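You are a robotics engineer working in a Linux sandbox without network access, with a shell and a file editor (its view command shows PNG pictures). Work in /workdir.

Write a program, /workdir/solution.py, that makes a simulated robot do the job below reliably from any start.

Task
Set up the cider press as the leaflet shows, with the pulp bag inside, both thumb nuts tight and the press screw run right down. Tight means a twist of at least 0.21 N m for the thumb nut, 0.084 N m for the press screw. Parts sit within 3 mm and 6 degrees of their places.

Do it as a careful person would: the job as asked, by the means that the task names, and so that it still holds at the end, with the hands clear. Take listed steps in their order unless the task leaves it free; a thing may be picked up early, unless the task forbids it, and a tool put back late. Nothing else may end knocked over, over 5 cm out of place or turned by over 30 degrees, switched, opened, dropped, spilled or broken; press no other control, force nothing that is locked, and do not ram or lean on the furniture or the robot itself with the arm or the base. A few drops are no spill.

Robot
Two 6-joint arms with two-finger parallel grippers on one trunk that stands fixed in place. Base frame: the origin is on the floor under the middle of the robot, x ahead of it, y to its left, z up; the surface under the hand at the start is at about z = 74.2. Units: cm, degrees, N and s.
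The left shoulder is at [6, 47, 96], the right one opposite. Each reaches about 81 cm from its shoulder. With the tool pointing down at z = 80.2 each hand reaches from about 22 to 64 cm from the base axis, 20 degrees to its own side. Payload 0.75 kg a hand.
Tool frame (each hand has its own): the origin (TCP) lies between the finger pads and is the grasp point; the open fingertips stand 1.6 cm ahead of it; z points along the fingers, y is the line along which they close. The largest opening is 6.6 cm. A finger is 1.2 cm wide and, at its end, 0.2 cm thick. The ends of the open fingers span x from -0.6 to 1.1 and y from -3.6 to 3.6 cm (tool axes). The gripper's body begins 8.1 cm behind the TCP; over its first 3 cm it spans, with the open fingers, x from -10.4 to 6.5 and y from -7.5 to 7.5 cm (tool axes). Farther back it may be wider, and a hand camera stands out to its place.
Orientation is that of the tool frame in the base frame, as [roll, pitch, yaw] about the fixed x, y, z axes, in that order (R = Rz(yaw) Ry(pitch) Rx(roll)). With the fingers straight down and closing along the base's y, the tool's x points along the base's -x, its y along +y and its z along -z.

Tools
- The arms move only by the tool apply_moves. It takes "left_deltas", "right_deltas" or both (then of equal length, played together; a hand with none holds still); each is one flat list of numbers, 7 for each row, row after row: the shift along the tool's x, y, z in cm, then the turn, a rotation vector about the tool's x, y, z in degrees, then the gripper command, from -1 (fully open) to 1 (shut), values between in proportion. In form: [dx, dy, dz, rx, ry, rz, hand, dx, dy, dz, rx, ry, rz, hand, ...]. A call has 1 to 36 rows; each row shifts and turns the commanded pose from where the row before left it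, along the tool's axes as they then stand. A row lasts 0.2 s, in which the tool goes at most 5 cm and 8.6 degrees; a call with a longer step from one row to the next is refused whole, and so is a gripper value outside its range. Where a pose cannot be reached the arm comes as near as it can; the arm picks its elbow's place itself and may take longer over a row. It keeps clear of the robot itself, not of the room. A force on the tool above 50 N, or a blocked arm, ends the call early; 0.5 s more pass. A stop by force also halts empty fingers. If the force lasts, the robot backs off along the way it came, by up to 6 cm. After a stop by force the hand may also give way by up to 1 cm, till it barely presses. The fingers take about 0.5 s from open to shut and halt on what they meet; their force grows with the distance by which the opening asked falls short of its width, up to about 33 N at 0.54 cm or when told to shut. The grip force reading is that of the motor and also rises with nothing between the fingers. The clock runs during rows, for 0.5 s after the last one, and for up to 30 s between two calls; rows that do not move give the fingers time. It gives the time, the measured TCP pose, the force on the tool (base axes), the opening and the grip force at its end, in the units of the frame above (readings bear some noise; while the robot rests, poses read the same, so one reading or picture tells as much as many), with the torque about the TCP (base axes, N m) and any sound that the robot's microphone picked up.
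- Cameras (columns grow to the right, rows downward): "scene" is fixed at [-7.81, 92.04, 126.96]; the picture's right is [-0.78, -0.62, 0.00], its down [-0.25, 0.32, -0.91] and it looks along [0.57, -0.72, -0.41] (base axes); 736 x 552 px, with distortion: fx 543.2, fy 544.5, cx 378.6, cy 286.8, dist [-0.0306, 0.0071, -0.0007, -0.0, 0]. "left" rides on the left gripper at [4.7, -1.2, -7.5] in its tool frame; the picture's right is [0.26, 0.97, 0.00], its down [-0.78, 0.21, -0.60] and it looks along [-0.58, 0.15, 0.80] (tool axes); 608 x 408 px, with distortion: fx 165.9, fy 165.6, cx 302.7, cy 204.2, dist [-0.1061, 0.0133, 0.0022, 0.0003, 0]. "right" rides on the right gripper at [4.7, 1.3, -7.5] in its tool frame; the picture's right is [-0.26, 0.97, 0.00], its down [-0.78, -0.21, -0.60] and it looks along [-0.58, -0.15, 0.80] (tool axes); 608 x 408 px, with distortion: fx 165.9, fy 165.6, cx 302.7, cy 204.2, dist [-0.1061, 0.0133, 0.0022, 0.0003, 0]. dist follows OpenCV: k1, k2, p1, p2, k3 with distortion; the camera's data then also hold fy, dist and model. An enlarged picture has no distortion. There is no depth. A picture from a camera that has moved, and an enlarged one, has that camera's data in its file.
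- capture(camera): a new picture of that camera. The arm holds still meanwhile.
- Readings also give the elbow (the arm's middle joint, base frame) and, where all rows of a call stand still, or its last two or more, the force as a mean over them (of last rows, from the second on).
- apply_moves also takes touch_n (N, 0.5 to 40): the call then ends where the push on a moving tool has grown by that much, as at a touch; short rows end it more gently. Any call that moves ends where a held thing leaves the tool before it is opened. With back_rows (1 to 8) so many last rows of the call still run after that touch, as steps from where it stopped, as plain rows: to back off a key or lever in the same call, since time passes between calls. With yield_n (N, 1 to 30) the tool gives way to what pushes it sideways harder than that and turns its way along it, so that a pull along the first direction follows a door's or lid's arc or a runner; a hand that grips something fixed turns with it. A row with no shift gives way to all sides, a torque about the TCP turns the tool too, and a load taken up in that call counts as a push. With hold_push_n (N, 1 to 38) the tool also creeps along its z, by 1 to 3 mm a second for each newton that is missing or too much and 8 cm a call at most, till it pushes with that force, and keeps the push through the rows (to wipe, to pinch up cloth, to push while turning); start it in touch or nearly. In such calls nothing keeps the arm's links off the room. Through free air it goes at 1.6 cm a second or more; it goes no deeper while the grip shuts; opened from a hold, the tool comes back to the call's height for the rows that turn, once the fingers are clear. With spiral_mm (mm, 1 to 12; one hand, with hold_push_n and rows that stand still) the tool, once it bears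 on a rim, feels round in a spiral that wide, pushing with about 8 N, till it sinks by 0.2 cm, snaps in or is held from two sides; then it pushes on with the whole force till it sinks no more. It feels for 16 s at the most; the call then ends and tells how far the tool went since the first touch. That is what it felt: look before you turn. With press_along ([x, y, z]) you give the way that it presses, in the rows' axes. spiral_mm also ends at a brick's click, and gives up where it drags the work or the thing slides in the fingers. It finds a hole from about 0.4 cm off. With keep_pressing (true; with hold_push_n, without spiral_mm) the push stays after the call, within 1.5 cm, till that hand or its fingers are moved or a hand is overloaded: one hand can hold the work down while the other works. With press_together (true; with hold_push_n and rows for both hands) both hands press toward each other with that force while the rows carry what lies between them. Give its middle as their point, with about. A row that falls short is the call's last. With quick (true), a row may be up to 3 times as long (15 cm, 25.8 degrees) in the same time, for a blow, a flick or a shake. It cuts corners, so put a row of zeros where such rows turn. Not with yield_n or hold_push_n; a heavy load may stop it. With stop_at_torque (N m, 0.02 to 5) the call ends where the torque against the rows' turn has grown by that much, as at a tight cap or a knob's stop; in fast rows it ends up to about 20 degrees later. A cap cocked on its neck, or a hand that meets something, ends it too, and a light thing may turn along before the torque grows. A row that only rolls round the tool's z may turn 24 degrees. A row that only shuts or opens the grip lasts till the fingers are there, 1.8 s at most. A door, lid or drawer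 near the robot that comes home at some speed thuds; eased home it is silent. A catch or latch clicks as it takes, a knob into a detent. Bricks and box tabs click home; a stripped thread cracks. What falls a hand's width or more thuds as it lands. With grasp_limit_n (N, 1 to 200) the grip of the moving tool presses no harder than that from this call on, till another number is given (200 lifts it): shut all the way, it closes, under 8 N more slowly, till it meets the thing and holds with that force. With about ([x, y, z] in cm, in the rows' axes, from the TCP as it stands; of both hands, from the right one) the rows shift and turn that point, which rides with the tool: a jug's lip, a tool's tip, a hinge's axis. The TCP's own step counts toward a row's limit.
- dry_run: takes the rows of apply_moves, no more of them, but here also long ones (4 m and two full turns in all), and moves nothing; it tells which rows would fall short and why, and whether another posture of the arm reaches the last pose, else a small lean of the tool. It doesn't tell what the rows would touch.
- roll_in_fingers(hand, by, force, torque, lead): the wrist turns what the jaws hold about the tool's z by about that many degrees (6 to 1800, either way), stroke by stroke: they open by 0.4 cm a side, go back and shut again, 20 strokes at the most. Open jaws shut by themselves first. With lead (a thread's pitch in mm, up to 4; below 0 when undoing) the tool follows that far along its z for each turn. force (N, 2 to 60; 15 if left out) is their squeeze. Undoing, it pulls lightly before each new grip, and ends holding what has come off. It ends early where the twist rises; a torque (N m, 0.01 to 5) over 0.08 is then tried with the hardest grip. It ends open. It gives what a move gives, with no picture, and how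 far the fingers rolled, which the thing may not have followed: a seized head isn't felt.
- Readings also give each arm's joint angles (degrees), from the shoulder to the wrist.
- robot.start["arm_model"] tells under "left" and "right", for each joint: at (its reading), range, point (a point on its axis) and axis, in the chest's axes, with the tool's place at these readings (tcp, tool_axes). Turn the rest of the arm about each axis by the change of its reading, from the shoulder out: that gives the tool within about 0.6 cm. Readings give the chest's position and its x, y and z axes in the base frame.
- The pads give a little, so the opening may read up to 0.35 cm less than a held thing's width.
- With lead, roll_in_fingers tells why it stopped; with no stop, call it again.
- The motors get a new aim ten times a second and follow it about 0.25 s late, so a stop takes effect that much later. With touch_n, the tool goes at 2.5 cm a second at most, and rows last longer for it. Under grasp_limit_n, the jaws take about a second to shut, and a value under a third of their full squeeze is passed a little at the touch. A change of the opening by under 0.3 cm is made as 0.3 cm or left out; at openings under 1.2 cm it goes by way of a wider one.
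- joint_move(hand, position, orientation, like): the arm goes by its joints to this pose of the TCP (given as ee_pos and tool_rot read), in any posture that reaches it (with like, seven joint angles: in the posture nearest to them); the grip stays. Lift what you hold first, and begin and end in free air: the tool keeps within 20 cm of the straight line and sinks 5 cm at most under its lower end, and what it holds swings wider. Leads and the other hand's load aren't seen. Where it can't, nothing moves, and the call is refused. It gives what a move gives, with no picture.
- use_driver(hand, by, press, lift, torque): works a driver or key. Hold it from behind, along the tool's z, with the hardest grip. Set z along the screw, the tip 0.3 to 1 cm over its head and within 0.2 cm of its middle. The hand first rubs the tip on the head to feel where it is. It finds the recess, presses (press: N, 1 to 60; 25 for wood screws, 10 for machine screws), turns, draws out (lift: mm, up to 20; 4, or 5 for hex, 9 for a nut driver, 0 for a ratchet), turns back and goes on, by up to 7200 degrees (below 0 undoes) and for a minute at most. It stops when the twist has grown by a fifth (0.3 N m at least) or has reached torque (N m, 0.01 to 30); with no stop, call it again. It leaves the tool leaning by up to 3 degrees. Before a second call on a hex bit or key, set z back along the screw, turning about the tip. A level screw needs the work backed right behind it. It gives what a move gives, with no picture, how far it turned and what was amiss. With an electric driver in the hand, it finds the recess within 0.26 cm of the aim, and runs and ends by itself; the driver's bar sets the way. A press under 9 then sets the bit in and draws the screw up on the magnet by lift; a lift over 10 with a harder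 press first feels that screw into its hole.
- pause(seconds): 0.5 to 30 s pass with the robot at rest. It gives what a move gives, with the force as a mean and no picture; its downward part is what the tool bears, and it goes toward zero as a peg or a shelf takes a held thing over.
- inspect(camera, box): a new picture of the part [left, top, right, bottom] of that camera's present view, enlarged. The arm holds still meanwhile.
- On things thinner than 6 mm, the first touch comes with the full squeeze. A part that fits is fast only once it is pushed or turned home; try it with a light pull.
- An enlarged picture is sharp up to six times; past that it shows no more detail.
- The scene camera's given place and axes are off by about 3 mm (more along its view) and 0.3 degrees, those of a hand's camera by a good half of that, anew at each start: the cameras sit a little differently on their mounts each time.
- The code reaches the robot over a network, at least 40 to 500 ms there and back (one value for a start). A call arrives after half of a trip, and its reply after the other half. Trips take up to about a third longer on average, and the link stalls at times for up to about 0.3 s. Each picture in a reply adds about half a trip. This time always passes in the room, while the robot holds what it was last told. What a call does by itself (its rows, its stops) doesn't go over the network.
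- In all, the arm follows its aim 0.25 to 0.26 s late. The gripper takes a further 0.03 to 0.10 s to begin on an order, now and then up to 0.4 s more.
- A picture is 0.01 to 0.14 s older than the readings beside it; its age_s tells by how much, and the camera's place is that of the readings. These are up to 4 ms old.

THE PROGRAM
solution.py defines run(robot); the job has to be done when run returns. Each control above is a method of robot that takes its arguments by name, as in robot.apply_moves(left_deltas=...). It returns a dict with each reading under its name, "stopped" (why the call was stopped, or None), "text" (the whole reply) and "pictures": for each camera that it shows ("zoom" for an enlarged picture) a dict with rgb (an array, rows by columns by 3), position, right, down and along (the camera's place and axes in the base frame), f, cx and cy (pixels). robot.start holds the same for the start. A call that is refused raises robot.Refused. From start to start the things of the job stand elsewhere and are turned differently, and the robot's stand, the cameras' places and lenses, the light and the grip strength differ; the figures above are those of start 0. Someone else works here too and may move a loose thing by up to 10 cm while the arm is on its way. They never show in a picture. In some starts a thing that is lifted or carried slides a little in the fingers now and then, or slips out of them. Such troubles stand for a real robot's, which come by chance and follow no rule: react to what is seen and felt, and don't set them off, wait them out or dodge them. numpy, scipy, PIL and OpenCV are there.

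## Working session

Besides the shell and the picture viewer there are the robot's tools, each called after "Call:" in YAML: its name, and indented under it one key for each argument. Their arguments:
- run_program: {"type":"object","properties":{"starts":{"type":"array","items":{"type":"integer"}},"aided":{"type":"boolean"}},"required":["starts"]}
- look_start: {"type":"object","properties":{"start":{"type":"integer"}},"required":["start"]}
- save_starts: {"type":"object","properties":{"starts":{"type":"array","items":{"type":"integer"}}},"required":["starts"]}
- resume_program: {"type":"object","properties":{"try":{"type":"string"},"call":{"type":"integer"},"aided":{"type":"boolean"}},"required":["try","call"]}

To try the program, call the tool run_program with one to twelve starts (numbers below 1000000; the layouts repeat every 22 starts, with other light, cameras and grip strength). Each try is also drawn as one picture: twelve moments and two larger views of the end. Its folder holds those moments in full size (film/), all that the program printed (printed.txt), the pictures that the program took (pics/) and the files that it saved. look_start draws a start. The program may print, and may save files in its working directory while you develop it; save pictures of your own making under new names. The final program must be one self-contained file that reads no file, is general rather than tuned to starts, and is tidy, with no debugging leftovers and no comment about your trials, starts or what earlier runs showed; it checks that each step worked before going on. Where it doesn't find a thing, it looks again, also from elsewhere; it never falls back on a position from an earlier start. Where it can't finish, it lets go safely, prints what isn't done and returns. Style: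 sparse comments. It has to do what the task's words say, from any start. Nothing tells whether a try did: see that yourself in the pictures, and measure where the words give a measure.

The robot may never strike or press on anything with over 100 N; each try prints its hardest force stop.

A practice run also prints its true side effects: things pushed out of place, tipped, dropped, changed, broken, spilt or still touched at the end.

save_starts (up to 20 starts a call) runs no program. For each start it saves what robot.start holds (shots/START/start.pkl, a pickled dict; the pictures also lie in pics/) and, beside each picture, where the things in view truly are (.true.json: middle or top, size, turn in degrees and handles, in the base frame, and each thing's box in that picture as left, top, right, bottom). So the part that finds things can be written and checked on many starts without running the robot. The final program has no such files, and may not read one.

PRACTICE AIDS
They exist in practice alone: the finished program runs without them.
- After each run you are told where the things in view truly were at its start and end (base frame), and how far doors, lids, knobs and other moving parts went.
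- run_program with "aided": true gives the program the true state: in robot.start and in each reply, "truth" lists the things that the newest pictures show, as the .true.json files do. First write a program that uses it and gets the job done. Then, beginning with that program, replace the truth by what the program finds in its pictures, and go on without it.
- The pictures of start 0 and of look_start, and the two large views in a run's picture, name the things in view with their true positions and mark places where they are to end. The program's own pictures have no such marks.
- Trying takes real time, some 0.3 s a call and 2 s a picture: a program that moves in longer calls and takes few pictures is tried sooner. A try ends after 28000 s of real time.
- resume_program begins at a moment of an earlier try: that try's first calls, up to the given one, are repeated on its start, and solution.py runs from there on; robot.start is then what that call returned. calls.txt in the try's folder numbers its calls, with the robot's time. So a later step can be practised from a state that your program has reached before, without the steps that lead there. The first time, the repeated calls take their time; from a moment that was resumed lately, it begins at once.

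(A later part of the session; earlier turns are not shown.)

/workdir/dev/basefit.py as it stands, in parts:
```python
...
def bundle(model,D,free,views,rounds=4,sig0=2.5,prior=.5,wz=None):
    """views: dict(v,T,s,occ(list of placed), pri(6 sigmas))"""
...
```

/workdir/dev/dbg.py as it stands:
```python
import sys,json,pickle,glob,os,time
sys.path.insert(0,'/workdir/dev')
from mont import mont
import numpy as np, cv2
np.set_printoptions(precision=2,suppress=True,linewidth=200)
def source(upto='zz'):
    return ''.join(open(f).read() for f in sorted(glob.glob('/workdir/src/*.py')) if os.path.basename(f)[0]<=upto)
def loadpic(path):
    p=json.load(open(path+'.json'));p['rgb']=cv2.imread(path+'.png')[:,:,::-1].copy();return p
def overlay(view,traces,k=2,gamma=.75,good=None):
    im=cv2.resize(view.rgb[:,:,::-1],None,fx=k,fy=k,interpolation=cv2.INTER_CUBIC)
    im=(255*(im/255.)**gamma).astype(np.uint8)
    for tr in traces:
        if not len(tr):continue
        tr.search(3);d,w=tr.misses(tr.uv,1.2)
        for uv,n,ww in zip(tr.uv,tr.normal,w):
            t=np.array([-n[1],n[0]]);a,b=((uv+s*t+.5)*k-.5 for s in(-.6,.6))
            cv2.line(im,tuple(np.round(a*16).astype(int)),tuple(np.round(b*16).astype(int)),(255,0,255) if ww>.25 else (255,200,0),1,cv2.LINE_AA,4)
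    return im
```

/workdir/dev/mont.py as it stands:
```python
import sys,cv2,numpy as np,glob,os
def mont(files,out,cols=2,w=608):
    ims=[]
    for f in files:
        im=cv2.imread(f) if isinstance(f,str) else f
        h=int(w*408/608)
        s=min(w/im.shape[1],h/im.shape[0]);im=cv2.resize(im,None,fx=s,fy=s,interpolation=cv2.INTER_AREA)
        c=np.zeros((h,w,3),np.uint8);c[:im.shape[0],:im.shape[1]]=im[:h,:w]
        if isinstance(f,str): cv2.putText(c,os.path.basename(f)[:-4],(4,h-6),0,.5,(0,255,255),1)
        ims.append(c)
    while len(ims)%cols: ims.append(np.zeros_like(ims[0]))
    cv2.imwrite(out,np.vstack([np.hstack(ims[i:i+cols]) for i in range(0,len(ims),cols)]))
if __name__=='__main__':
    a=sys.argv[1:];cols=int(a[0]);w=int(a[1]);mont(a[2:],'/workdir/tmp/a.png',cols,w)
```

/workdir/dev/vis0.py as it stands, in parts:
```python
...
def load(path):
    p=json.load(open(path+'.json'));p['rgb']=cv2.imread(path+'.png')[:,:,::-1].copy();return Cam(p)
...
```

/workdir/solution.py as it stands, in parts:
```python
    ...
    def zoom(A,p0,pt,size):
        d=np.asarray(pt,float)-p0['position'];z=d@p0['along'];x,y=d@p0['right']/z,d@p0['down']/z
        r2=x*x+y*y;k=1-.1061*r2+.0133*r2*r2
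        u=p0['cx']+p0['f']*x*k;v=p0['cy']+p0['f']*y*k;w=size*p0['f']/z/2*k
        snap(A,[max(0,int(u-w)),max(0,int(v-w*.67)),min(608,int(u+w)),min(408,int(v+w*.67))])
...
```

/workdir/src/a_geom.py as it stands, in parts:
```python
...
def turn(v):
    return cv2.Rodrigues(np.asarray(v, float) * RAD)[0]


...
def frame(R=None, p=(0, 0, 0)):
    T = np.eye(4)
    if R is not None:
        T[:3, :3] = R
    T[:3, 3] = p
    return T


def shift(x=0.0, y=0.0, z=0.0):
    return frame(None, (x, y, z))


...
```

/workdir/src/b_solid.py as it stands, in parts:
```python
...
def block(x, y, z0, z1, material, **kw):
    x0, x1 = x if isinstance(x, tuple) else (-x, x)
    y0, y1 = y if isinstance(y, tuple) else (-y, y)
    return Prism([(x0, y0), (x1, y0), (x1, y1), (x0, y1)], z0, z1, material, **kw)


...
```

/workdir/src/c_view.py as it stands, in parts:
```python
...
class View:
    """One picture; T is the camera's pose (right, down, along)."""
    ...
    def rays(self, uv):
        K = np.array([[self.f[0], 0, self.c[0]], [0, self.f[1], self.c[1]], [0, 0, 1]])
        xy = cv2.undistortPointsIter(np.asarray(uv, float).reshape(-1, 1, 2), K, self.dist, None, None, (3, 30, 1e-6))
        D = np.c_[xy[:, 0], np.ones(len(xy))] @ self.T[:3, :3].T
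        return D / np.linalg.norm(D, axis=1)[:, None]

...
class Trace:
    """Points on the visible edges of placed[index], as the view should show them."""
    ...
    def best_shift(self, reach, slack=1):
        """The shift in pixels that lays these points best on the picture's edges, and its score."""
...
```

```bash
cd /workdir; df -h . | tail -1; cat > tmp/m3.py <<'EOF'
import sys; sys.path.insert(0,'/workdir/dev')
from basefit import *
z4=[f[:-4] for f in sorted(glob.glob('runs/005_start4/pics/*zoom.png'))];z5=[f[:-4] for f in sorted(glob.glob('runs/005_start5/pics/*zoom.png'))]
def place(tr,name,k=0):
    t=[t for t in tr if t['name']==name][k];return frame(rz(t['yaw']),np.r_[t['centre'][:2],t['foot_top_z'][0]])
tr={0:(pickle.load(open('shots/0/start.pkl','rb')),25.4/26)}
truth={s:json.load(open(f'shots/{s}/pics/000_scene.true.json'))['things']+json.load(open(f'shots/{s}/pics/000_left.true.json'))['things'] for s in(0,4,5)}
SC={0:25.4/26,4:27.6/26,5:26.6/26}
def mk(path,s,name,S,reach=60):
    v=View(loadpic(path));T=place(truth[s],name);best=None
    tr=Trace(v,[(S,T,SC[s])],0)
    if len(tr)<10:print('skip',path);return []
    sh,sc=tr.best_shift(reach,3);a,b=v.rays([tr.uv.mean(0),tr.uv.mean(0)+sh]);v.T=frame(turn(np.cross(b,a)/RAD)@v.T[:3,:3],v.T[:3,3])
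    scene='zoom' in path and v.rgb.shape[1]>700
    return [dict(v=v,T=T,s=SC[s],pri=[30]*3+[30]*3 if scene else [1,1,1,1,1,1])]
def hoop(D):
    g=type('g',(),D);return [Rod(6.45,0,g.h,STEEL,holes=[Rod(g.ri,g.h-g.t,g.h,DARK)],creases=True)][:0]+[Rod(6.45,g.h-g.t,g.h,STEEL,holes=[Rod(g.ri,g.h-g.t-.001,g.h+.001,STEEL)]),Rod(6.45,0,g.h-g.t,STEEL,holes=[Rod(6.2,-1,9,HOLE,traced=False)])]
def plate(D):
    g=type('g',(),D);return [Rod(4.575,0,g.t,DARK,creases=True),Rod(g.r,g.t,g.h,DARK,creases=True)]
def beam(D):
    g=type('g',(),D);return [block(13,g.w,0,g.h,RED,holes=[Rod(g.hr,-.001,g.h+.001,HOLE,T=shift(s*g.rp)) for s in(-1,1)],creases=True),Rod(g.br,g.h,g.bh,BRASS,holes=[Rod(g.bi,g.h,g.bh-g.c,HOLE),Rod(g.bi+g.c,g.bh-g.c,g.bh+.001,BRASS,traced=False)])]
def nut(D):
    g=type('g',(),D);return [Rod(1.45,0,g.h,BRASS,holes=[Rod(g.r,-.001,g.h+.001,HOLE)],creases=True)]
ims=[];P='runs/002_start0/pics/'
for name,model,D,srcs in(('top hoop',hoop,dict(h=1.84,t=.22,ri=4.75),[(P+'009_zoom',0),(z4[-5],4),(z5[12],5),(z5[13],5),(z4[12],4),(z4[13],4)]),
   ('pressing plate',plate,dict(t=.7,r=2.1,h=2.65),[(P+'010_zoom',0),(z4[-3],4),(z5[-3],5),(z5[16],5),(z4[16],4)]),
   ('crossbeam',beam,dict(w=1.45,h=1.55,hr=.47,rp=11.13,br=1.42,bh=1.82,bi=.72,c=.2),[(P+'010_zoom',0),(z5[18],5),(z4[18],4),(z4[19],4)]),
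   ('thumb nut',nut,dict(h=1.35,r=.4),[(P+'010_zoom',0),(z4[-2],4),(z4[20],4),(z4[21],4)])):
    V=sum([mk(p,s,name,model(D),90) for p,s in srcs],[])
    bundle(model,D,list(D),V,3,9,prior=1e-4) if 0 else None
    import io,contextlib
    with contextlib.redirect_stdout(io.StringIO()) as o:
        bundle(model,D,list(D),V,5,12,prior=1e-4);D=bundle(model,D,list(D),V,6,3)
    print(name,o.getvalue().split('\n')[-2])
    for e in (V[0],V[1],V[-1]):
        t=Trace(e['v'],[(model(D),e['T'],e['s'])],0);im=overlay(e['v'],[t],2);a=np.maximum(t.uv.min(0)*2-30,0).astype(int);b=(t.uv.max(0)*2+30).astype(int);ims.append(im[a[1]:b[1],a[0]:b[0]])
mont(ims,'tmp/a.png',3,480)
EOF
python3 tmp/m3.py
```

```text
/dev/vda        252G  1.7G   80G   3% /
top hoop 5 good 0.81 rms 0.45 {'h': 1.946, 't': 0.233, 'ri': 4.85}
pressing plate 5 good 0.54 rms 0.54 {'t': 0.771, 'r': 2.123, 'h': 2.652}
crossbeam 5 good 0.62 rms 0.47 {'w': 1.459, 'h': 1.497, 'hr': 0.455, 'rp': 11.082, 'br': 1.332, 'bh': 1.844, 'bi': 0.72, 'c': 0.2}
thumb nut 5 good 0.48 rms 0.65 {'h': 1.369, 'r': 0.429}
```

View /workdir/tmp/a.png

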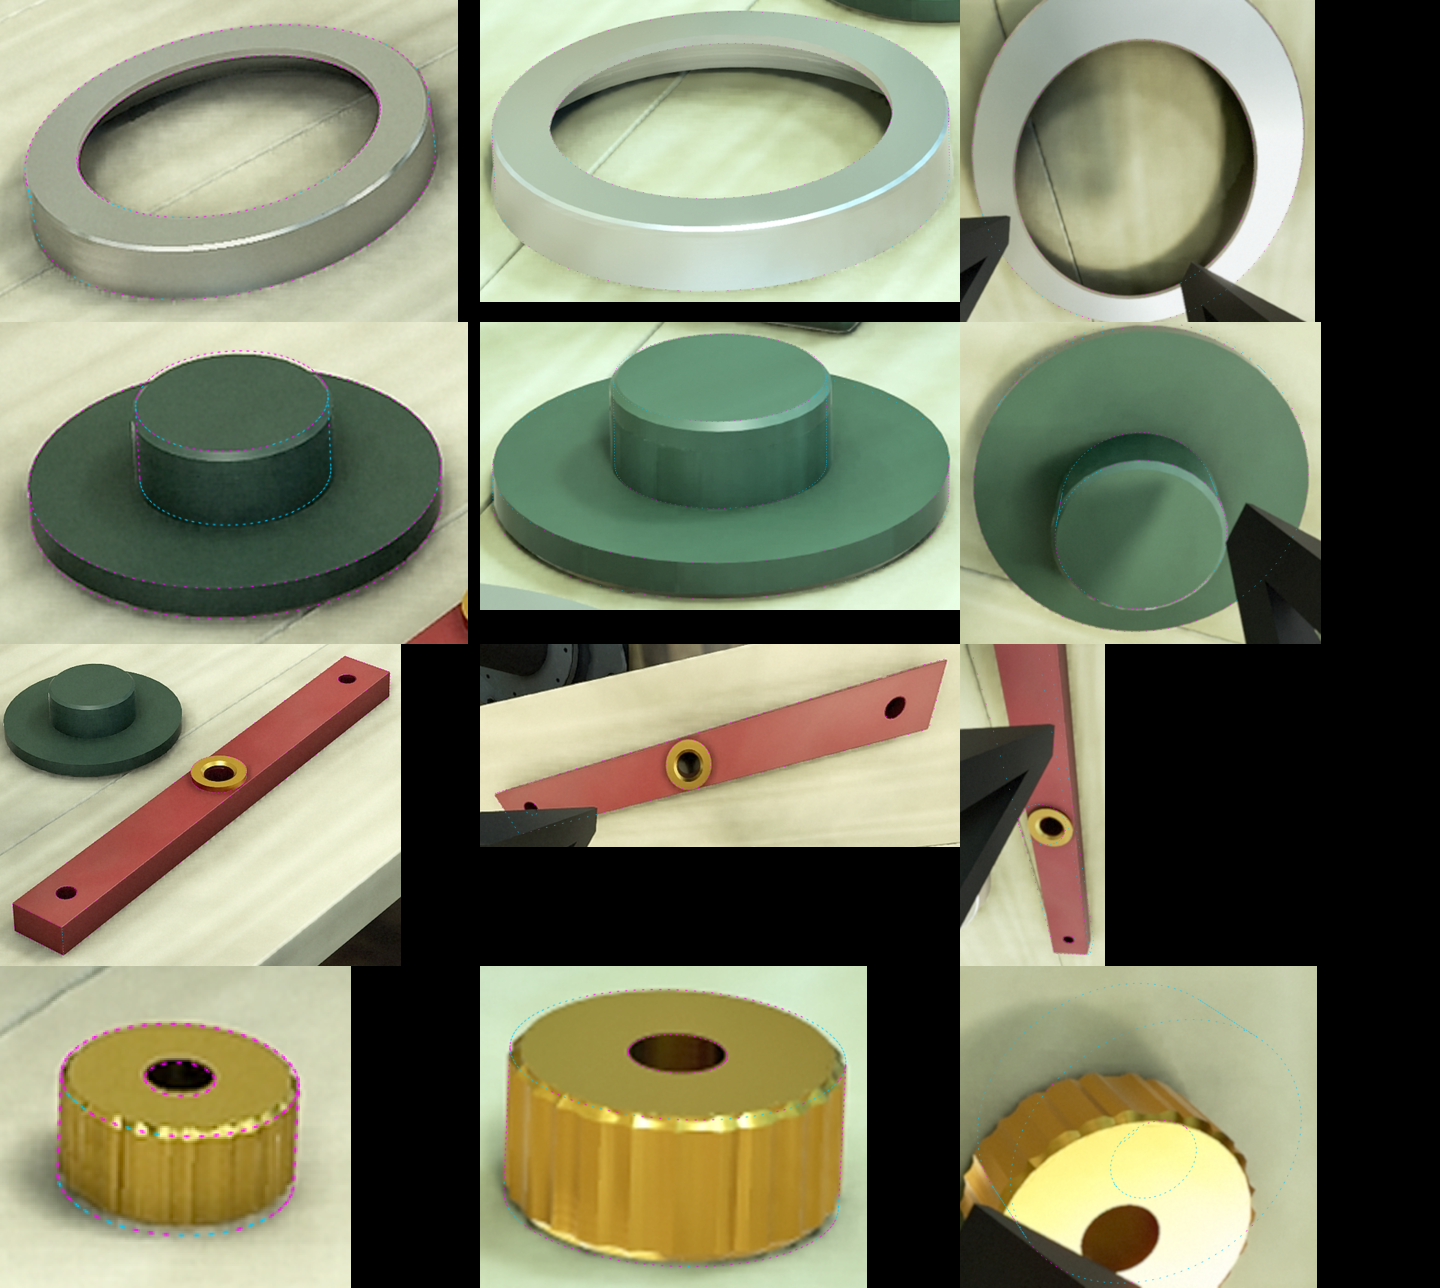

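```bash
cd /workdir; ls; ls src dev tmp runs; wc -l src/*.py dev/*.py; cat src/a_geom.py
```

```text
dev
pics
runs
shots
solution.py
src
start0
tmp
dev:
__pycache__
basefit.py
dbg.py
kin.py
mont.py
vis0.py

runs:
002_start0
003_start0
004_start0
005_start4
005_start5

src:
a_geom.py
b_solid.py
c_view.py

tmp:
005_start4.pkl
005_start4b.pkl
005_start5.pkl
005_start5b.pkl
a.png
baseD.pkl
f1.py
f2.py
f3.py
f4.py
f5.py
m1.py
m2.py
m3.py
sc0.png
sc1.png
sc2.png
truths.py
   97 src/a_geom.py
  104 src/b_solid.py
  155 src/c_view.py
   67 dev/basefit.py
   19 dev/dbg.py
   64 dev/kin.py
   14 dev/mont.py
   33 dev/vis0.py
  553 total
import cv2
import numpy as np
from scipy.spatial import ConvexHull
from scipy.spatial.transform import Rotation

UP = np.array([0.0, 0.0, 1.0])
RAD = np.pi / 180


class Trouble(Exception):
    pass


# ---------------------------------------------------------------- geometry (cm, degrees)

def norm(v):
    return float(np.linalg.norm(v))


def unit(v):
    v = np.asarray(v, float)
    return v / max(norm(v), 1e-12)


def flat(v):
    return np.array([v[0], v[1], 0.0])


def turn(v):
    return cv2.Rodrigues(np.asarray(v, float) * RAD)[0]


def turn_of(R):
    return Rotation.from_matrix(R).as_rotvec() / RAD


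def rz(a):
    return turn([0, 0, a])


def heading(v):
    return float(np.arctan2(v[1], v[0]) / RAD)


def bearing(a):
    return np.array([np.cos(a * RAD), np.sin(a * RAD), 0.0])


def wrap(a, period=360):
    return (a + period / 2) % period - period / 2


def angle(a, b):
    return float(np.arccos(np.clip(unit(a) @ unit(b), -1, 1)) / RAD)


def frame(R=None, p=(0, 0, 0)):
    T = np.eye(4)
    if R is not None:
        T[:3, :3] = R
    T[:3, 3] = p
    return T


def shift(x=0.0, y=0.0, z=0.0):
    return frame(None, (x, y, z))


def moved(T, d):
    return frame(T[:3, :3], T[:3, 3] + d)


def inv(T):
    return frame(T[:3, :3].T, -T[:3, :3].T @ T[:3, 3])


def at(T, P):
    return np.asarray(P, float) @ T[:3, :3].T + T[:3, 3]


def nudge(T, d):
    return frame(turn(d[3:]) @ T[:3, :3], T[:3, 3] + d[:3])


def gap(A, B):
    return np.r_[B[:3, 3] - A[:3, 3], turn_of(B[:3, :3] @ A[:3, :3].T)]


def axes(z, x):
    z = unit(z)
    x = unit(np.asarray(x, float) - z * (z @ x))
    return np.c_[x, np.cross(z, x), z]


def upright(R):
    u, _, vt = np.linalg.svd(R)
    return u @ vt
```

```bash
cd /workdir; cat src/b_solid.py src/c_view.py
```

```text
# ---------------------------------------------------------------- solids

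NOTHING, DARK, HOLE, SHINY, STEEL, WOOD, RED, BRASS, CLOTH, RACK, FINGER, UNKNOWN = range(12)
# Brightness rank of each material; the sign of an edge is trusted where ranks differ by 2 or more.
RANK = np.array([3, 1, -1, 3, np.nan, 2, 2, np.nan, 2.5, 1, 0.5, np.nan])


class Solid:
    """A convex solid with convex holes, given in its own frame T within a part."""

    def __init__(self, material, T=None, holes=(), traced=True, creases=False):
        self.material, self.holes, self.traced, self.creases = material, holes, traced, creases
        self.T = np.eye(4) if T is None else T
        self.back = inv(self.T)

    def cast(self, eye, D):
        t0, t1 = self.span(at(self.back, eye), D @ self.T[:3, :3])
        t0 = np.maximum(t0, 0)
        material = np.full(len(D), self.material)
        hit = np.flatnonzero(t0 < t1)
        for hole in self.holes if len(hit) else ():
            s0, s1 = hole.span(at(hole.back, eye), D[hit] @ hole.T[:3, :3])
            inside = (s0 <= t0[hit]) & (s1 > t0[hit])
            t0[hit[inside]] = s1[inside]
            material[hit[inside]] = hole.material
        return np.where(t0 < t1, t0, np.inf), material


def plane_span(N, b, eye, D):
    rate = D @ N.T
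    rate[np.abs(rate) < 1e-9] = 1e-9
    t = (b - N @ eye) / rate
    return np.where(rate < 0, t, -np.inf).max(1), np.where(rate > 0, t, np.inf).min(1)


class Hull(Solid):
    def __init__(self, points, material, **kw):
        super().__init__(material, **kw)
        self.points = np.asarray(points, float)
        planes = np.unique(ConvexHull(self.points).equations.round(6), axis=0)
        self.N, self.b = planes[:, :3], -planes[:, 3]
        self.lines = []

    def span(self, eye, D):
        return plane_span(self.N, self.b, eye, D)

    def outline(self, eye):
        return self.lines


class Prism(Hull):
    def __init__(self, corners, z0, z1, material, **kw):
        low, high = (np.c_[corners, np.full(len(corners), z)] for z in (z0, z1))
        super().__init__(np.r_[low, high], material, **kw)
        self.lines = [np.array(pair) for A, B in ((high, np.roll(high, 1, 0)), (low, np.roll(low, 1, 0)), (low, high))
                      for pair in zip(A, B)]


def block(x, y, z0, z1, material, **kw):
    x0, x1 = x if isinstance(x, tuple) else (-x, x)
    y0, y1 = y if isinstance(y, tuple) else (-y, y)
    return Prism([(x0, y0), (x1, y0), (x1, y1), (x0, y1)], z0, z1, material, **kw)


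def circle(r, n, z=0.0):
    a = np.arange(n) * 2 * np.pi / n
    return np.c_[r * np.cos(a), r * np.sin(a), np.full(n, z)]


class Rod(Solid):
    def __init__(self, r, z0, z1, material, **kw):
        super().__init__(material, **kw)
        self.r, self.z0, self.z1 = r, z0, z1
        self.points = np.r_[circle(r, 12, z0), circle(r, 12, z1)]

    def span(self, eye, D):
        t0, t1 = plane_span(np.array([UP, -UP]), np.array([self.z1, -self.z0]), eye, D)
        a, b = (D[:, :2] ** 2).sum(1) + 1e-12, D[:, :2] @ eye[:2]
        root = b * b - a * (eye[:2] @ eye[:2] - self.r ** 2)
        half = np.sqrt(np.maximum(root, 0))
        return np.maximum(t0, (-b - half) / a), np.where(root > 0, np.minimum(t1, (-b + half) / a), -np.inf)

    def outline(self, eye):
        lines = [np.r_[c, c[:1]] for c in (circle(self.r, 96, self.z0), circle(self.r, 96, self.z1))]
        d = norm(eye[:2])
        if d > self.r:
            for side in (-1, 1):
                p = self.r * bearing(heading(eye) + side * np.arccos(self.r / d) / RAD)
                lines.append(np.array([p + self.z0 * UP, p + self.z1 * UP]))
        return lines


def first_hit(placed, eye, D):
    """Distance, material and owner of what each ray meets first among (solids, pose, scale)."""
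    near, material, owner = np.full(len(D), np.inf), np.full(len(D), NOTHING), np.full(len(D), -1)
    for k, (solids, T, scale) in enumerate(placed):
        e, d = at(inv(T), eye) / scale, D @ T[:3, :3] / scale
        for solid in solids:
            t, m = solid.cast(e, d)
            closer = t < near
            near[closer], material[closer], owner[closer] = t[closer], m[closer], k
    return near, material, owner


# ---------------------------------------------------------------- pictures

class View:
    """One picture; T is the camera's pose (right, down, along)."""

    def __init__(self, picture):
        self.rgb = picture["rgb"]
        self.f = np.array([picture["f"], picture.get("fy", picture["f"])], float)
        self.c = np.array([picture["cx"], picture["cy"]], float)
        self.dist = np.array(picture.get("dist", [0] * 5), float)
        self.T = frame(upright(np.c_[picture["right"], picture["down"], picture["along"]]), picture["position"])
        self.size = np.array(self.rgb.shape[1::-1])
        self.smooth = cv2.GaussianBlur(self.rgb.astype(np.float32), (0, 0), 0.7)
        self.gx = cv2.Sobel(self.smooth, -1, 1, 0, scale=0.125)
        self.gy = cv2.Sobel(self.smooth, -1, 0, 1, scale=0.125)
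        self.maps = {}

    def project(self, P):
        Q = (np.asarray(P, float) - self.T[:3, 3]) @ self.T[:3, :3]
        z = np.maximum(Q[..., 2], 0.05)
        x, y = Q[..., 0] / z, Q[..., 1] / z
        r2 = np.minimum(x * x + y * y, 30)
        k1, k2, p1, p2, _ = self.dist
        k = 1 + r2 * (k1 + r2 * k2)
        return np.stack([x * k + 2 * p1 * x * y + p2 * (r2 + 2 * x * x),
                         y * k + p1 * (r2 + 2 * y * y) + 2 * p2 * x * y], -1) * self.f + self.c

    def slopes(self, P):
        uv = self.project(P)
        return uv, np.stack([(self.project(P + 1e-4 * e) - uv) * 1e4 for e in np.eye(3)], -1)

    def rays(self, uv):
        K = np.array([[self.f[0], 0, self.c[0]], [0, self.f[1], self.c[1]], [0, 0, 1]])
        xy = cv2.undistortPointsIter(np.asarray(uv, float).reshape(-1, 1, 2), K, self.dist, None, None, (3, 30, 1e-6))
        D = np.c_[xy[:, 0], np.ones(len(xy))] @ self.T[:3, :3].T
        return D / np.linalg.norm(D, axis=1)[:, None]

    def on_level(self, uv, z):
        D = self.rays(uv)
        return self.T[:3, 3] + D * ((z - self.T[2, 3]) / np.minimum(D[:, 2], -1e-3))[:, None]

    def inside(self, uv, margin=3):
        return np.all((uv > margin) & (uv < self.size - 1 - margin), -1)

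    @staticmethod
    def sample(image, uv):
        grid = np.asarray(uv, np.float32)
        out = cv2.remap(image, grid.reshape(len(grid), -1, 2), None, cv2.INTER_LINEAR, borderMode=cv2.BORDER_CONSTANT)
        return out.reshape(grid.shape[:-1] + image.shape[2:])

    @staticmethod
    def response(gx, gy, nx, ny, sign):
        across, along = gx * nx + gy * ny, gy * nx - gx * ny
        size = np.sqrt((across ** 2).mean(-1)) - 0.8 * np.sqrt((along ** 2).mean(-1))
        return np.where(sign * across.sum(-1) >= 0, np.maximum(size, 0), 0)

    def edge_map(self, direction, sign, slack):
        """How well an edge with its normal in one of 16 directions is matched near each pixel."""
        if sign < 0:
            direction, sign = direction + 8, 1
        key = (direction % (16 if sign else 8), sign, slack)
        if key not in self.maps:
            n = bearing(22.5 * key[0]).astype(np.float32)
            r = self.response(self.gx, self.gy, n[0], n[1], sign)
            r = cv2.dilate(r / (r + 5), cv2.getStructuringElement(cv2.MORPH_ELLIPSE, (2 * slack + 1,) * 2))
            self.maps[key] = cv2.GaussianBlur(r, (0, 0), 0.4 + 0.5 * slack)
        return self.maps[key]


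class Trace:
    """Points on the visible edges of placed[index], as the view should show them."""

    def __init__(self, view, placed, index, spacing=4.0):
        solids, T, scale = placed[index]
        eye = view.T[:3, 3]
        local_eye = at(inv(T), eye) / scale
        points, tangents, line_ids, creases = [], [], [], []
        for solid in [s for top in solids for s in (top, *top.holes) if s.traced]:
            for line in solid.outline(at(solid.back, local_eye)):
                line = at(solid.T, line)
                run = np.r_[0, np.cumsum(np.linalg.norm(np.diff(line, axis=0), axis=1))]
                depth = max(np.linalg.norm(line - local_eye, axis=1).mean(), 4)
                n = int(np.clip(run[-1] * view.f[0] / depth / spacing, 1, 40 if len(line) == 2 else 120))
                s = (np.arange(n) + 0.5) / n * run[-1]
                points.append(np.stack([np.interp(s, run, line[:, k]) for k in range(3)], 1))
                tangents.append(np.diff(line, axis=0)[np.searchsorted(run, s) - 1])
                line_ids.append(len(points) * 8 + (np.zeros(n, int) if len(line) == 2 else np.arange(n) * 4 // n))
                creases.append(np.full(n, solid.creases))
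        p, t, line_id, crease = (np.concatenate(a) for a in (points, tangents, line_ids, creases))
        P = at(T, p * scale)
        uv, J = view.slopes(P)
        t = t @ T[:3, :3].T
        along = np.einsum("nij,nj->ni", J, t / np.linalg.norm(t, axis=1)[:, None])
        length = np.linalg.norm(along, axis=1) + 1e-9
        normal = np.c_[along[:, 1], -along[:, 0]] / length[:, None]
        far = np.linalg.norm(P - eye, axis=1)
        keep = view.inside(uv) & ((P - eye) @ view.T[:3, 2] > 0.42 * far) & (length > 0.15 * view.f[0] / far)
        p, P, uv, normal, far, line_id, crease = (a[keep] for a in (p, P, uv, normal, far, line_id, crease))
        sign = np.zeros(len(p))
        keep = np.zeros(len(p), bool)
        sides = np.zeros((2, len(p)), int)
        if len(p):
            D = np.r_[(P - eye) / far[:, None], view.rays(np.r_[uv + 1.2 * normal, uv - 1.2 * normal])]
            near, material, _ = (a.reshape(3, -1) for a in first_hit(placed, eye, D))
            sides = material[1:]
            with np.errstate(invalid="ignore"):
                step = RANK[sides[0]] - RANK[sides[1]]
                sign = np.where(np.abs(step) >= 2, np.sign(step), 0)
                jump = np.abs(near[1] - near[2]) > 1.5
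            keep = (near[0] > far - 0.12) & (sides != UNKNOWN).all(0)
            keep &= (sides[0] != sides[1]) | crease | (jump & (sides[0] == WOOD))
        self.view = view
        self.p, self.uv, self.normal, self.far, self.sign, self.line = (
            a[keep] for a in (p, uv, normal, far, sign, line_id))
        self.sides = sides[:, keep]

    def __len__(self):
        return len(self.p)

    def best_shift(self, reach, slack=1):
        """The shift in pixels that lays these points best on the picture's edges, and its score."""
        score = np.zeros((2 * reach + 1,) * 2, np.float32)
        w, h = self.view.size
        picks = range(0, len(self), max(1, len(self) // 250))
        for i in picks:
            m = self.view.edge_map(int(round(heading(self.normal[i]) / 22.5)), int(self.sign[i]), slack)
            u, v = np.round(self.uv[i]).astype(int) - reach
            u0, v0, u1, v1 = max(u, 0), max(v, 0), min(u + 2 * reach + 1, w), min(v + 2 * reach + 1, h)
            score[v0 - v:v1 - v, u0 - u:u1 - u] += m[v0:v1, u0:u1]
        _, best, _, where = cv2.minMaxLoc(score)
        return np.array(where, float) - reach, best / max(len(picks), 1)

    def search(self, reach):
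        """The four strongest edges across each point: their offsets and strengths."""
        offsets = np.arange(-reach, reach + 0.25, 0.5)
        grid = self.uv[:, None] + offsets[:, None] * self.normal[:, None]
        side = np.c_[-self.normal[:, 1], self.normal[:, 0]][:, None]
        gx, gy = (sum(self.view.sample(g, grid + k * side) for k in (-1.3, 0, 1.3)) / 3
                  for g in (self.view.gx, self.view.gy))
        r = self.view.response(gx, gy, self.normal[:, 0, None, None], self.normal[:, 1, None, None], self.sign[:, None])
        a, b, c = r[:, :-2], r[:, 1:-1], r[:, 2:]
        peak = np.where((b >= a) & (b > c) & (b > 1.2), b, 0)
        place = offsets[1:-1] + 0.25 * (a - c) / np.minimum(a - 2 * b + c, -1e-6)
        order = np.argsort(-peak, 1)[:, :4]
        self.strength = np.take_along_axis(peak, order, 1)
        self.offset = np.where(self.strength > 0, np.take_along_axis(place, order, 1), 1e3)

    def misses(self, uv, sigma):
        """For points now seen at uv: the way to the likeliest edge, and how far to trust it."""
        d = self.offset - ((uv - self.uv) * self.normal).sum(1)[:, None]
        merit = self.strength / (self.strength + 6) * np.exp(-0.5 * np.minimum((d / sigma) ** 2, 60))
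        k = merit.argmax(1)[:, None]
        return np.take_along_axis(d, k, 1)[:, 0], np.take_along_axis(merit, k, 1)[:, 0]
```

```bash
cd /workdir; cat dev/kin.py dev/dbg.py dev/basefit.py
```

```text
import numpy as np, cv2, pickle, time
from scipy.spatial.transform import Rotation as Rot
np.set_printoptions(precision=2,suppress=True,linewidth=200)
def rv(v): return Rot.from_rotvec(np.asarray(v,float)).as_matrix()
def lg(R): return Rot.from_matrix(R).as_rotvec()
def frame(R,p):
    T=np.eye(4);T[:3,:3]=R;T[:3,3]=p;return T
def unit(v): v=np.asarray(v,float); return v/np.linalg.norm(v)
def pose(r,h): return frame(Rot.from_euler('xyz',r[h+'_tool_rot'],degrees=True).as_matrix(),r[h+'_ee_pos'])
J=[0,1,3,4,5,6]
class Kin:
    def __init__(s,start,h):
        m=start['arm_model'][h]
        s.at=np.array(m['at'])[J]; s.P=np.array(m['point'])[J]+[0,0,96.0]; s.A=np.array([unit(a) for a in np.array(m['axis'])[J]])
        s.lim=np.array(m['range'])[J]
        u,_,vt=np.linalg.svd(np.array(m['tool_axes']).T)
        s.T0=frame(u@vt,np.array(m['tcp'])+[0,0,96.0])
    def chain(s,q):
        T=np.eye(4);P=[];A=[]
        for p,a,d in zip(s.P,s.A,np.radians(q-s.at)):
            P.append(T[:3,:3]@p+T[:3,3]);A.append(T[:3,:3]@a)
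            R=rv(a*d);T=T@frame(R,p-R@p)
        return T@s.T0,np.array(P),np.array(A)
    def fk(s,q): return s.chain(q)[0]
    def jac(s,q):
        T,P,A=s.chain(q)
        return np.vstack([np.cross(A,T[:3,3]-P).T*np.pi/180,A.T])
    def ik(s,T,q,n=30):
        q=np.array(q,float)
        for i in range(n):
            F=s.fk(q);e=np.r_[T[:3,3]-F[:3,3],np.degrees(lg(T[:3,:3]@F[:3,:3].T))]
            if np.abs(e).max()<1e-4:break
            Jm=s.jac(q);d=np.linalg.solve(Jm.T@Jm+1e-4*np.eye(6),Jm.T@e)
            q+=d/max(1,np.abs(d).max()/20)
        return q
def rows(A,B,g,step=3.0,ang=6.0,n=1):
    d=np.linalg.norm(B[:3,3]-A[:3,3]); r=lg(A[:3,:3].T@B[:3,:3])
    n=max(n,int(np.ceil(max(d/step,np.degrees(np.linalg.norm(r))/ang))))
    out=[];R=A[:3,:3].copy()
    for i in range(n):
        out+=list(R.T@(B[:3,3]-A[:3,3])/n)+list(np.degrees(r)/n)+[g]
        R=R@rv(r/n)
    return [float(x) for x in out]
def orient(z,x):
    z=unit(z);x=np.asarray(x,float);x=unit(x-z*(x@z));return np.c_[x,np.cross(z,x),z]
class Arm:
    def __init__(s,robot,h,start=None):
        s.robot=robot;s.h=h;s.k=Kin(start or robot.start,h);s.r=robot.start;s.C=pose(s.r,h);s.g=-1
    def q(s): return np.array(s.r[s.h+'_joint angles'])[J]
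    def T(s): return pose(s.r,s.h)
    def qf(s): return s.k.ik(s.T(),s.q())
    def go(s,B,g=None,step=3.0,ang=6.0,n=1,quiet=False,**k):
        if g is not None:s.g=g
        rr=rows(s.C,B,s.g,step,ang,n)
        for i in range(0,len(rr),7*36):
            s.r=s.robot.apply_moves(**{s.h+'_deltas':rr[i:i+7*36]},**k)
        s.C=B.copy();P=s.T()
        if not quiet: print(s.h,'t',s.r['time'],'cmd',B[:3,3],'err',P[:3,3]-B[:3,3],np.degrees(lg(P[:3,:3]@B[:3,:3].T)),s.q(),'F',s.r[s.h+'_wrist_force'],s.r[s.h+'_moment'],'op',s.r[s.h+'_opening'],s.r['stopped'],[l for l in s.r['text'].split('\n') if 'reach' in l or 'sound' in l])
        return s.r
def zoom_at(robot,p,size,cam='scene'):
    c=robot.start['pictures'][cam]
    d=np.asarray(p,float)-c['position'];z=d@c['along'];u=c['cx']+c['f']*(d@c['right'])/z;v=c['cy']+c['f']*(d@c['down'])/z
    w=size*c['f']/z/2
    return robot.inspect(camera=cam,box=[max(0,int(u-w)),max(0,int(v-w*.75)),min(736,int(u+w)),min(552,int(v+w*.75))])
import sys,json,pickle,glob,os,time
sys.path.insert(0,'/workdir/dev')
from mont import mont
import numpy as np, cv2
np.set_printoptions(precision=2,suppress=True,linewidth=200)
def source(upto='zz'):
    return ''.join(open(f).read() for f in sorted(glob.glob('/workdir/src/*.py')) if os.path.basename(f)[0]<=upto)
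def loadpic(path):
    p=json.load(open(path+'.json'));p['rgb']=cv2.imread(path+'.png')[:,:,::-1].copy();return p
def overlay(view,traces,k=2,gamma=.75,good=None):
    im=cv2.resize(view.rgb[:,:,::-1],None,fx=k,fy=k,interpolation=cv2.INTER_CUBIC)
    im=(255*(im/255.)**gamma).astype(np.uint8)
    for tr in traces:
        if not len(tr):continue
        tr.search(3);d,w=tr.misses(tr.uv,1.2)
        for uv,n,ww in zip(tr.uv,tr.normal,w):
            t=np.array([-n[1],n[0]]);a,b=((uv+s*t+.5)*k-.5 for s in(-.6,.6))
            cv2.line(im,tuple(np.round(a*16).astype(int)),tuple(np.round(b*16).astype(int)),(255,0,255) if ww>.25 else (255,200,0),1,cv2.LINE_AA,4)
    return im
from dbg import *
exec(source('c'))
def fingers(opening):
    pts=np.array([(-.6,-.1,1.7),(1.0,-.1,1.7),(-.6,.35,1.7),(1.0,.35,1.7),(3,0,-4.6),(3,2.1,-4.6),(3,0,-5.6),(3,2.4,-5.6),(-3,.2,-5.5),(-3,2.6,-5.5),(2.1,.3,-8),(2.1,2.8,-8),(-2,.3,-8),(-2,2.8,-8)])+[0,opening/2,0]
    return [Hull(pts*[1,s,1],UNKNOWN,traced=False) for s in(1,-1)]+[block(3,7.5,-11,-7.95,UNKNOWN,traced=False)]
D0=dict(ro=6.41,ri=4.55,zr=4.73,pr=5.2,pw=1.3,pt=.52,ch=.25,rim=9.3,zrim=4.0,rp=11.2,pr0=.72,zs=15.88,sr=.41,zt=18.72,ex=13.0,ey=2.2,ez=1.5,rl=8.0,sx=1.3,sy=11.0)
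def base(D):
    g=type('g',(),D)
    pk=[frame(rz(18+36*k+90),g.pr*bearing(18+36*k)) for k in range(10)]
    inner=lambda m,z0,z1,tr:Prism(circle(g.ri,10)[:,:2],z0,z1,m,traced=tr)
    mouth=[Hull([(a*(g.pw+e),b*(g.pt+e),z) for a in(-1,1) for b in(-1,1) for e,z in((0,g.zr-g.ch),(g.ch*1.2,g.zr+g.ch*.2))],SHINY,T=T,traced=False) for T in pk]
    top=Prism(circle(g.ro,10)[:,:2],g.zr-g.ch,g.zr,SHINY,holes=[inner(DARK,g.zr-1,g.zr+1,False)]+[Hull([(a*(g.pw+e),b*(g.pt+e),z) for a in(-1,1) for b in(-1,1) for e,z in((-.01,g.zr-g.ch-.01),(g.ch*1.1,g.zr+g.ch*.1))],SHINY,T=T,traced=False) for T in pk])
    top.lines=top.lines[:10]+Prism(circle(g.ri,10)[:,:2],0,g.zr,DARK).lines[:10]
    for T in pk: top.lines+=[at(T,l) for l in block(g.pw,g.pt,0,g.zr-g.ch,HOLE).lines[:4]]
    ring=Prism(circle(g.ro,10)[:,:2],2,g.zr-g.ch,DARK,holes=[inner(DARK,1,g.zr+1,False)],traced=False)
    S=[top,ring,Rod(g.rim,g.zrim-.1,g.zrim,DARK,holes=[Rod(g.rim-.25,0,9,DARK,traced=False)]),Rod(g.rim-.2,1.9,g.zrim-.1,DARK,holes=[Rod(g.rim-.4,2.3,9,DARK,traced=False)],traced=False),Rod(g.rl,0,2,DARK,traced=False),block(g.ex,g.ey,0,g.ez,DARK)]
    S[2].outline=(lambda r,z:lambda eye:[np.r_[circle(r,96,z),circle(r,96,z)[:1]]])(g.rim,g.zrim)
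    S.append(block(g.sx,(-g.sy,-9.0),2.1,3.8,UNKNOWN,traced=False))
    for sx in(-1,1):
        S+=[Rod(g.pr0,2.4,g.zs,STEEL,T=shift(sx*g.rp)),Rod(g.sr,g.zs,g.zt,STEEL,T=shift(sx*g.rp)),Rod(1.1,g.ez,2.4,DARK,T=shift(sx*g.rp),traced=False)]
    return S
def toolpose(r,h):return frame(Rotation.from_euler('xyz',r[h+'_tool_rot'],degrees=True).as_matrix(),r[h+'_ee_pos'])
MOUNT={}
def fitcam(v,solids,T,s,mount,op,sched=((6,3),(4,1.5),(3,.8))):
    for reach,sig in sched:
        tr=Trace(v,[(solids,T,s),(fingers(op),v.T@inv(mount),1)],0)
        if len(tr)<20:return None
        tr.search(reach);P=at(T,tr.p*s)
        for it in range(5):
            uv,Jp=v.slopes(P);d,w=tr.misses(uv,sig*(1.5 if it<2 else 1));g=np.einsum('ni,nij->nj',tr.normal,Jp)
            Jm=-np.c_[g,np.cross(P-v.T[:3,3],g)*RAD]
            H=Jm.T@(Jm*w[:,None])+np.eye(6)*.3
            v.T=nudge(v.T,np.linalg.solve(H,Jm.T@(w*d)))
    d,w=tr.misses(v.project(P),sig)
    return tr,d,w,H
def allpts(solids,local_eye,f,spacing,counts=None):
    out=[];cs=[];k=0
    for solid in [s for top in solids for s in (top,*top.holes) if s.traced]:
        for line in solid.outline(at(solid.back,local_eye)):
            line=at(solid.T,line);run=np.r_[0,np.cumsum(np.linalg.norm(np.diff(line,axis=0),axis=1))]
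            depth=max(np.linalg.norm(line-local_eye,axis=1).mean(),4)
            n=int(np.clip(run[-1]*f/depth/spacing,1,40 if len(line)==2 else 120)) if counts is None else counts[k]
            k+=1;cs.append(n);s=(np.arange(n)+.5)/n*run[-1]
            out.append(np.stack([np.interp(s,run,line[:,j]) for j in range(3)],1))
    return np.concatenate(out),cs
from scipy.spatial import cKDTree
def bundle(model,D,free,views,rounds=4,sig0=2.5,prior=.5,wz=None):
    """views: dict(v,T,s,occ(list of placed), pri(6 sigmas))"""
    D=dict(D)
    for rd in range(rounds):
        S=model(D);Sp=[model({**D,k:D[k]+.01}) for k in free]
        Hs=np.eye(len(free))/prior**2;bs=np.zeros(len(free));keep=[];good=[];rms=[]
        for e in views:
            v,T,s=e['v'],e['T'],e['s'];sig=max(.8,sig0*.6**rd)*(1 if v.f[0]>200 else .7)
            tr=Trace(v,[(S,T,s)]+(e['occ'](v) if 'occ' in e else []),0);tr.search(int(3*sig)+1)
            le=at(inv(T),v.T[:3,3])/s;A,cs=allpts(S,le,v.f[0],4.0);idx=cKDTree(A).query(tr.p)[1]
            P=at(T,tr.p*s);uv,Jp=v.slopes(P);d,w=tr.misses(uv,sig);g=np.einsum('ni,nij->nj',tr.normal,Jp)
            Jc=-np.c_[g,np.cross(P-v.T[:3,3],g)*RAD]
            Jd=np.stack([(((allpts(Q,le,v.f[0],4.,cs)[0]-A)[idx]*s/.01)@T[:3,:3].T*g).sum(1) for Q in Sp],1)
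            good.append((w>.25).mean());rms.append(np.sqrt((w*d*d).sum()/w.sum()))
            Hc=Jc.T@(Jc*w[:,None])+np.diag(e.get('pri',[.3]*6));B=Jc.T@(Jd*w[:,None]);bc=Jc.T@(w*d);Hi=np.linalg.inv(Hc)
            Hs+=Jd.T@(Jd*w[:,None])-B.T@Hi@B;bs+=Jd.T@(w*d)-B.T@Hi@bc;keep.append((Hi,B,bc))
        dx=np.linalg.solve(Hs,bs)
        for k,x in zip(free,dx):D[k]+=x
        for e,(Hi,B,bc) in zip(views,keep):e['v'].T=nudge(e['v'].T,Hi@(bc-B@dx))
        print(rd,'good %.2f rms %.2f'%(np.mean(good),np.mean(rms)),{k:round(float(D[k]),3) for k in free})
    return D
```

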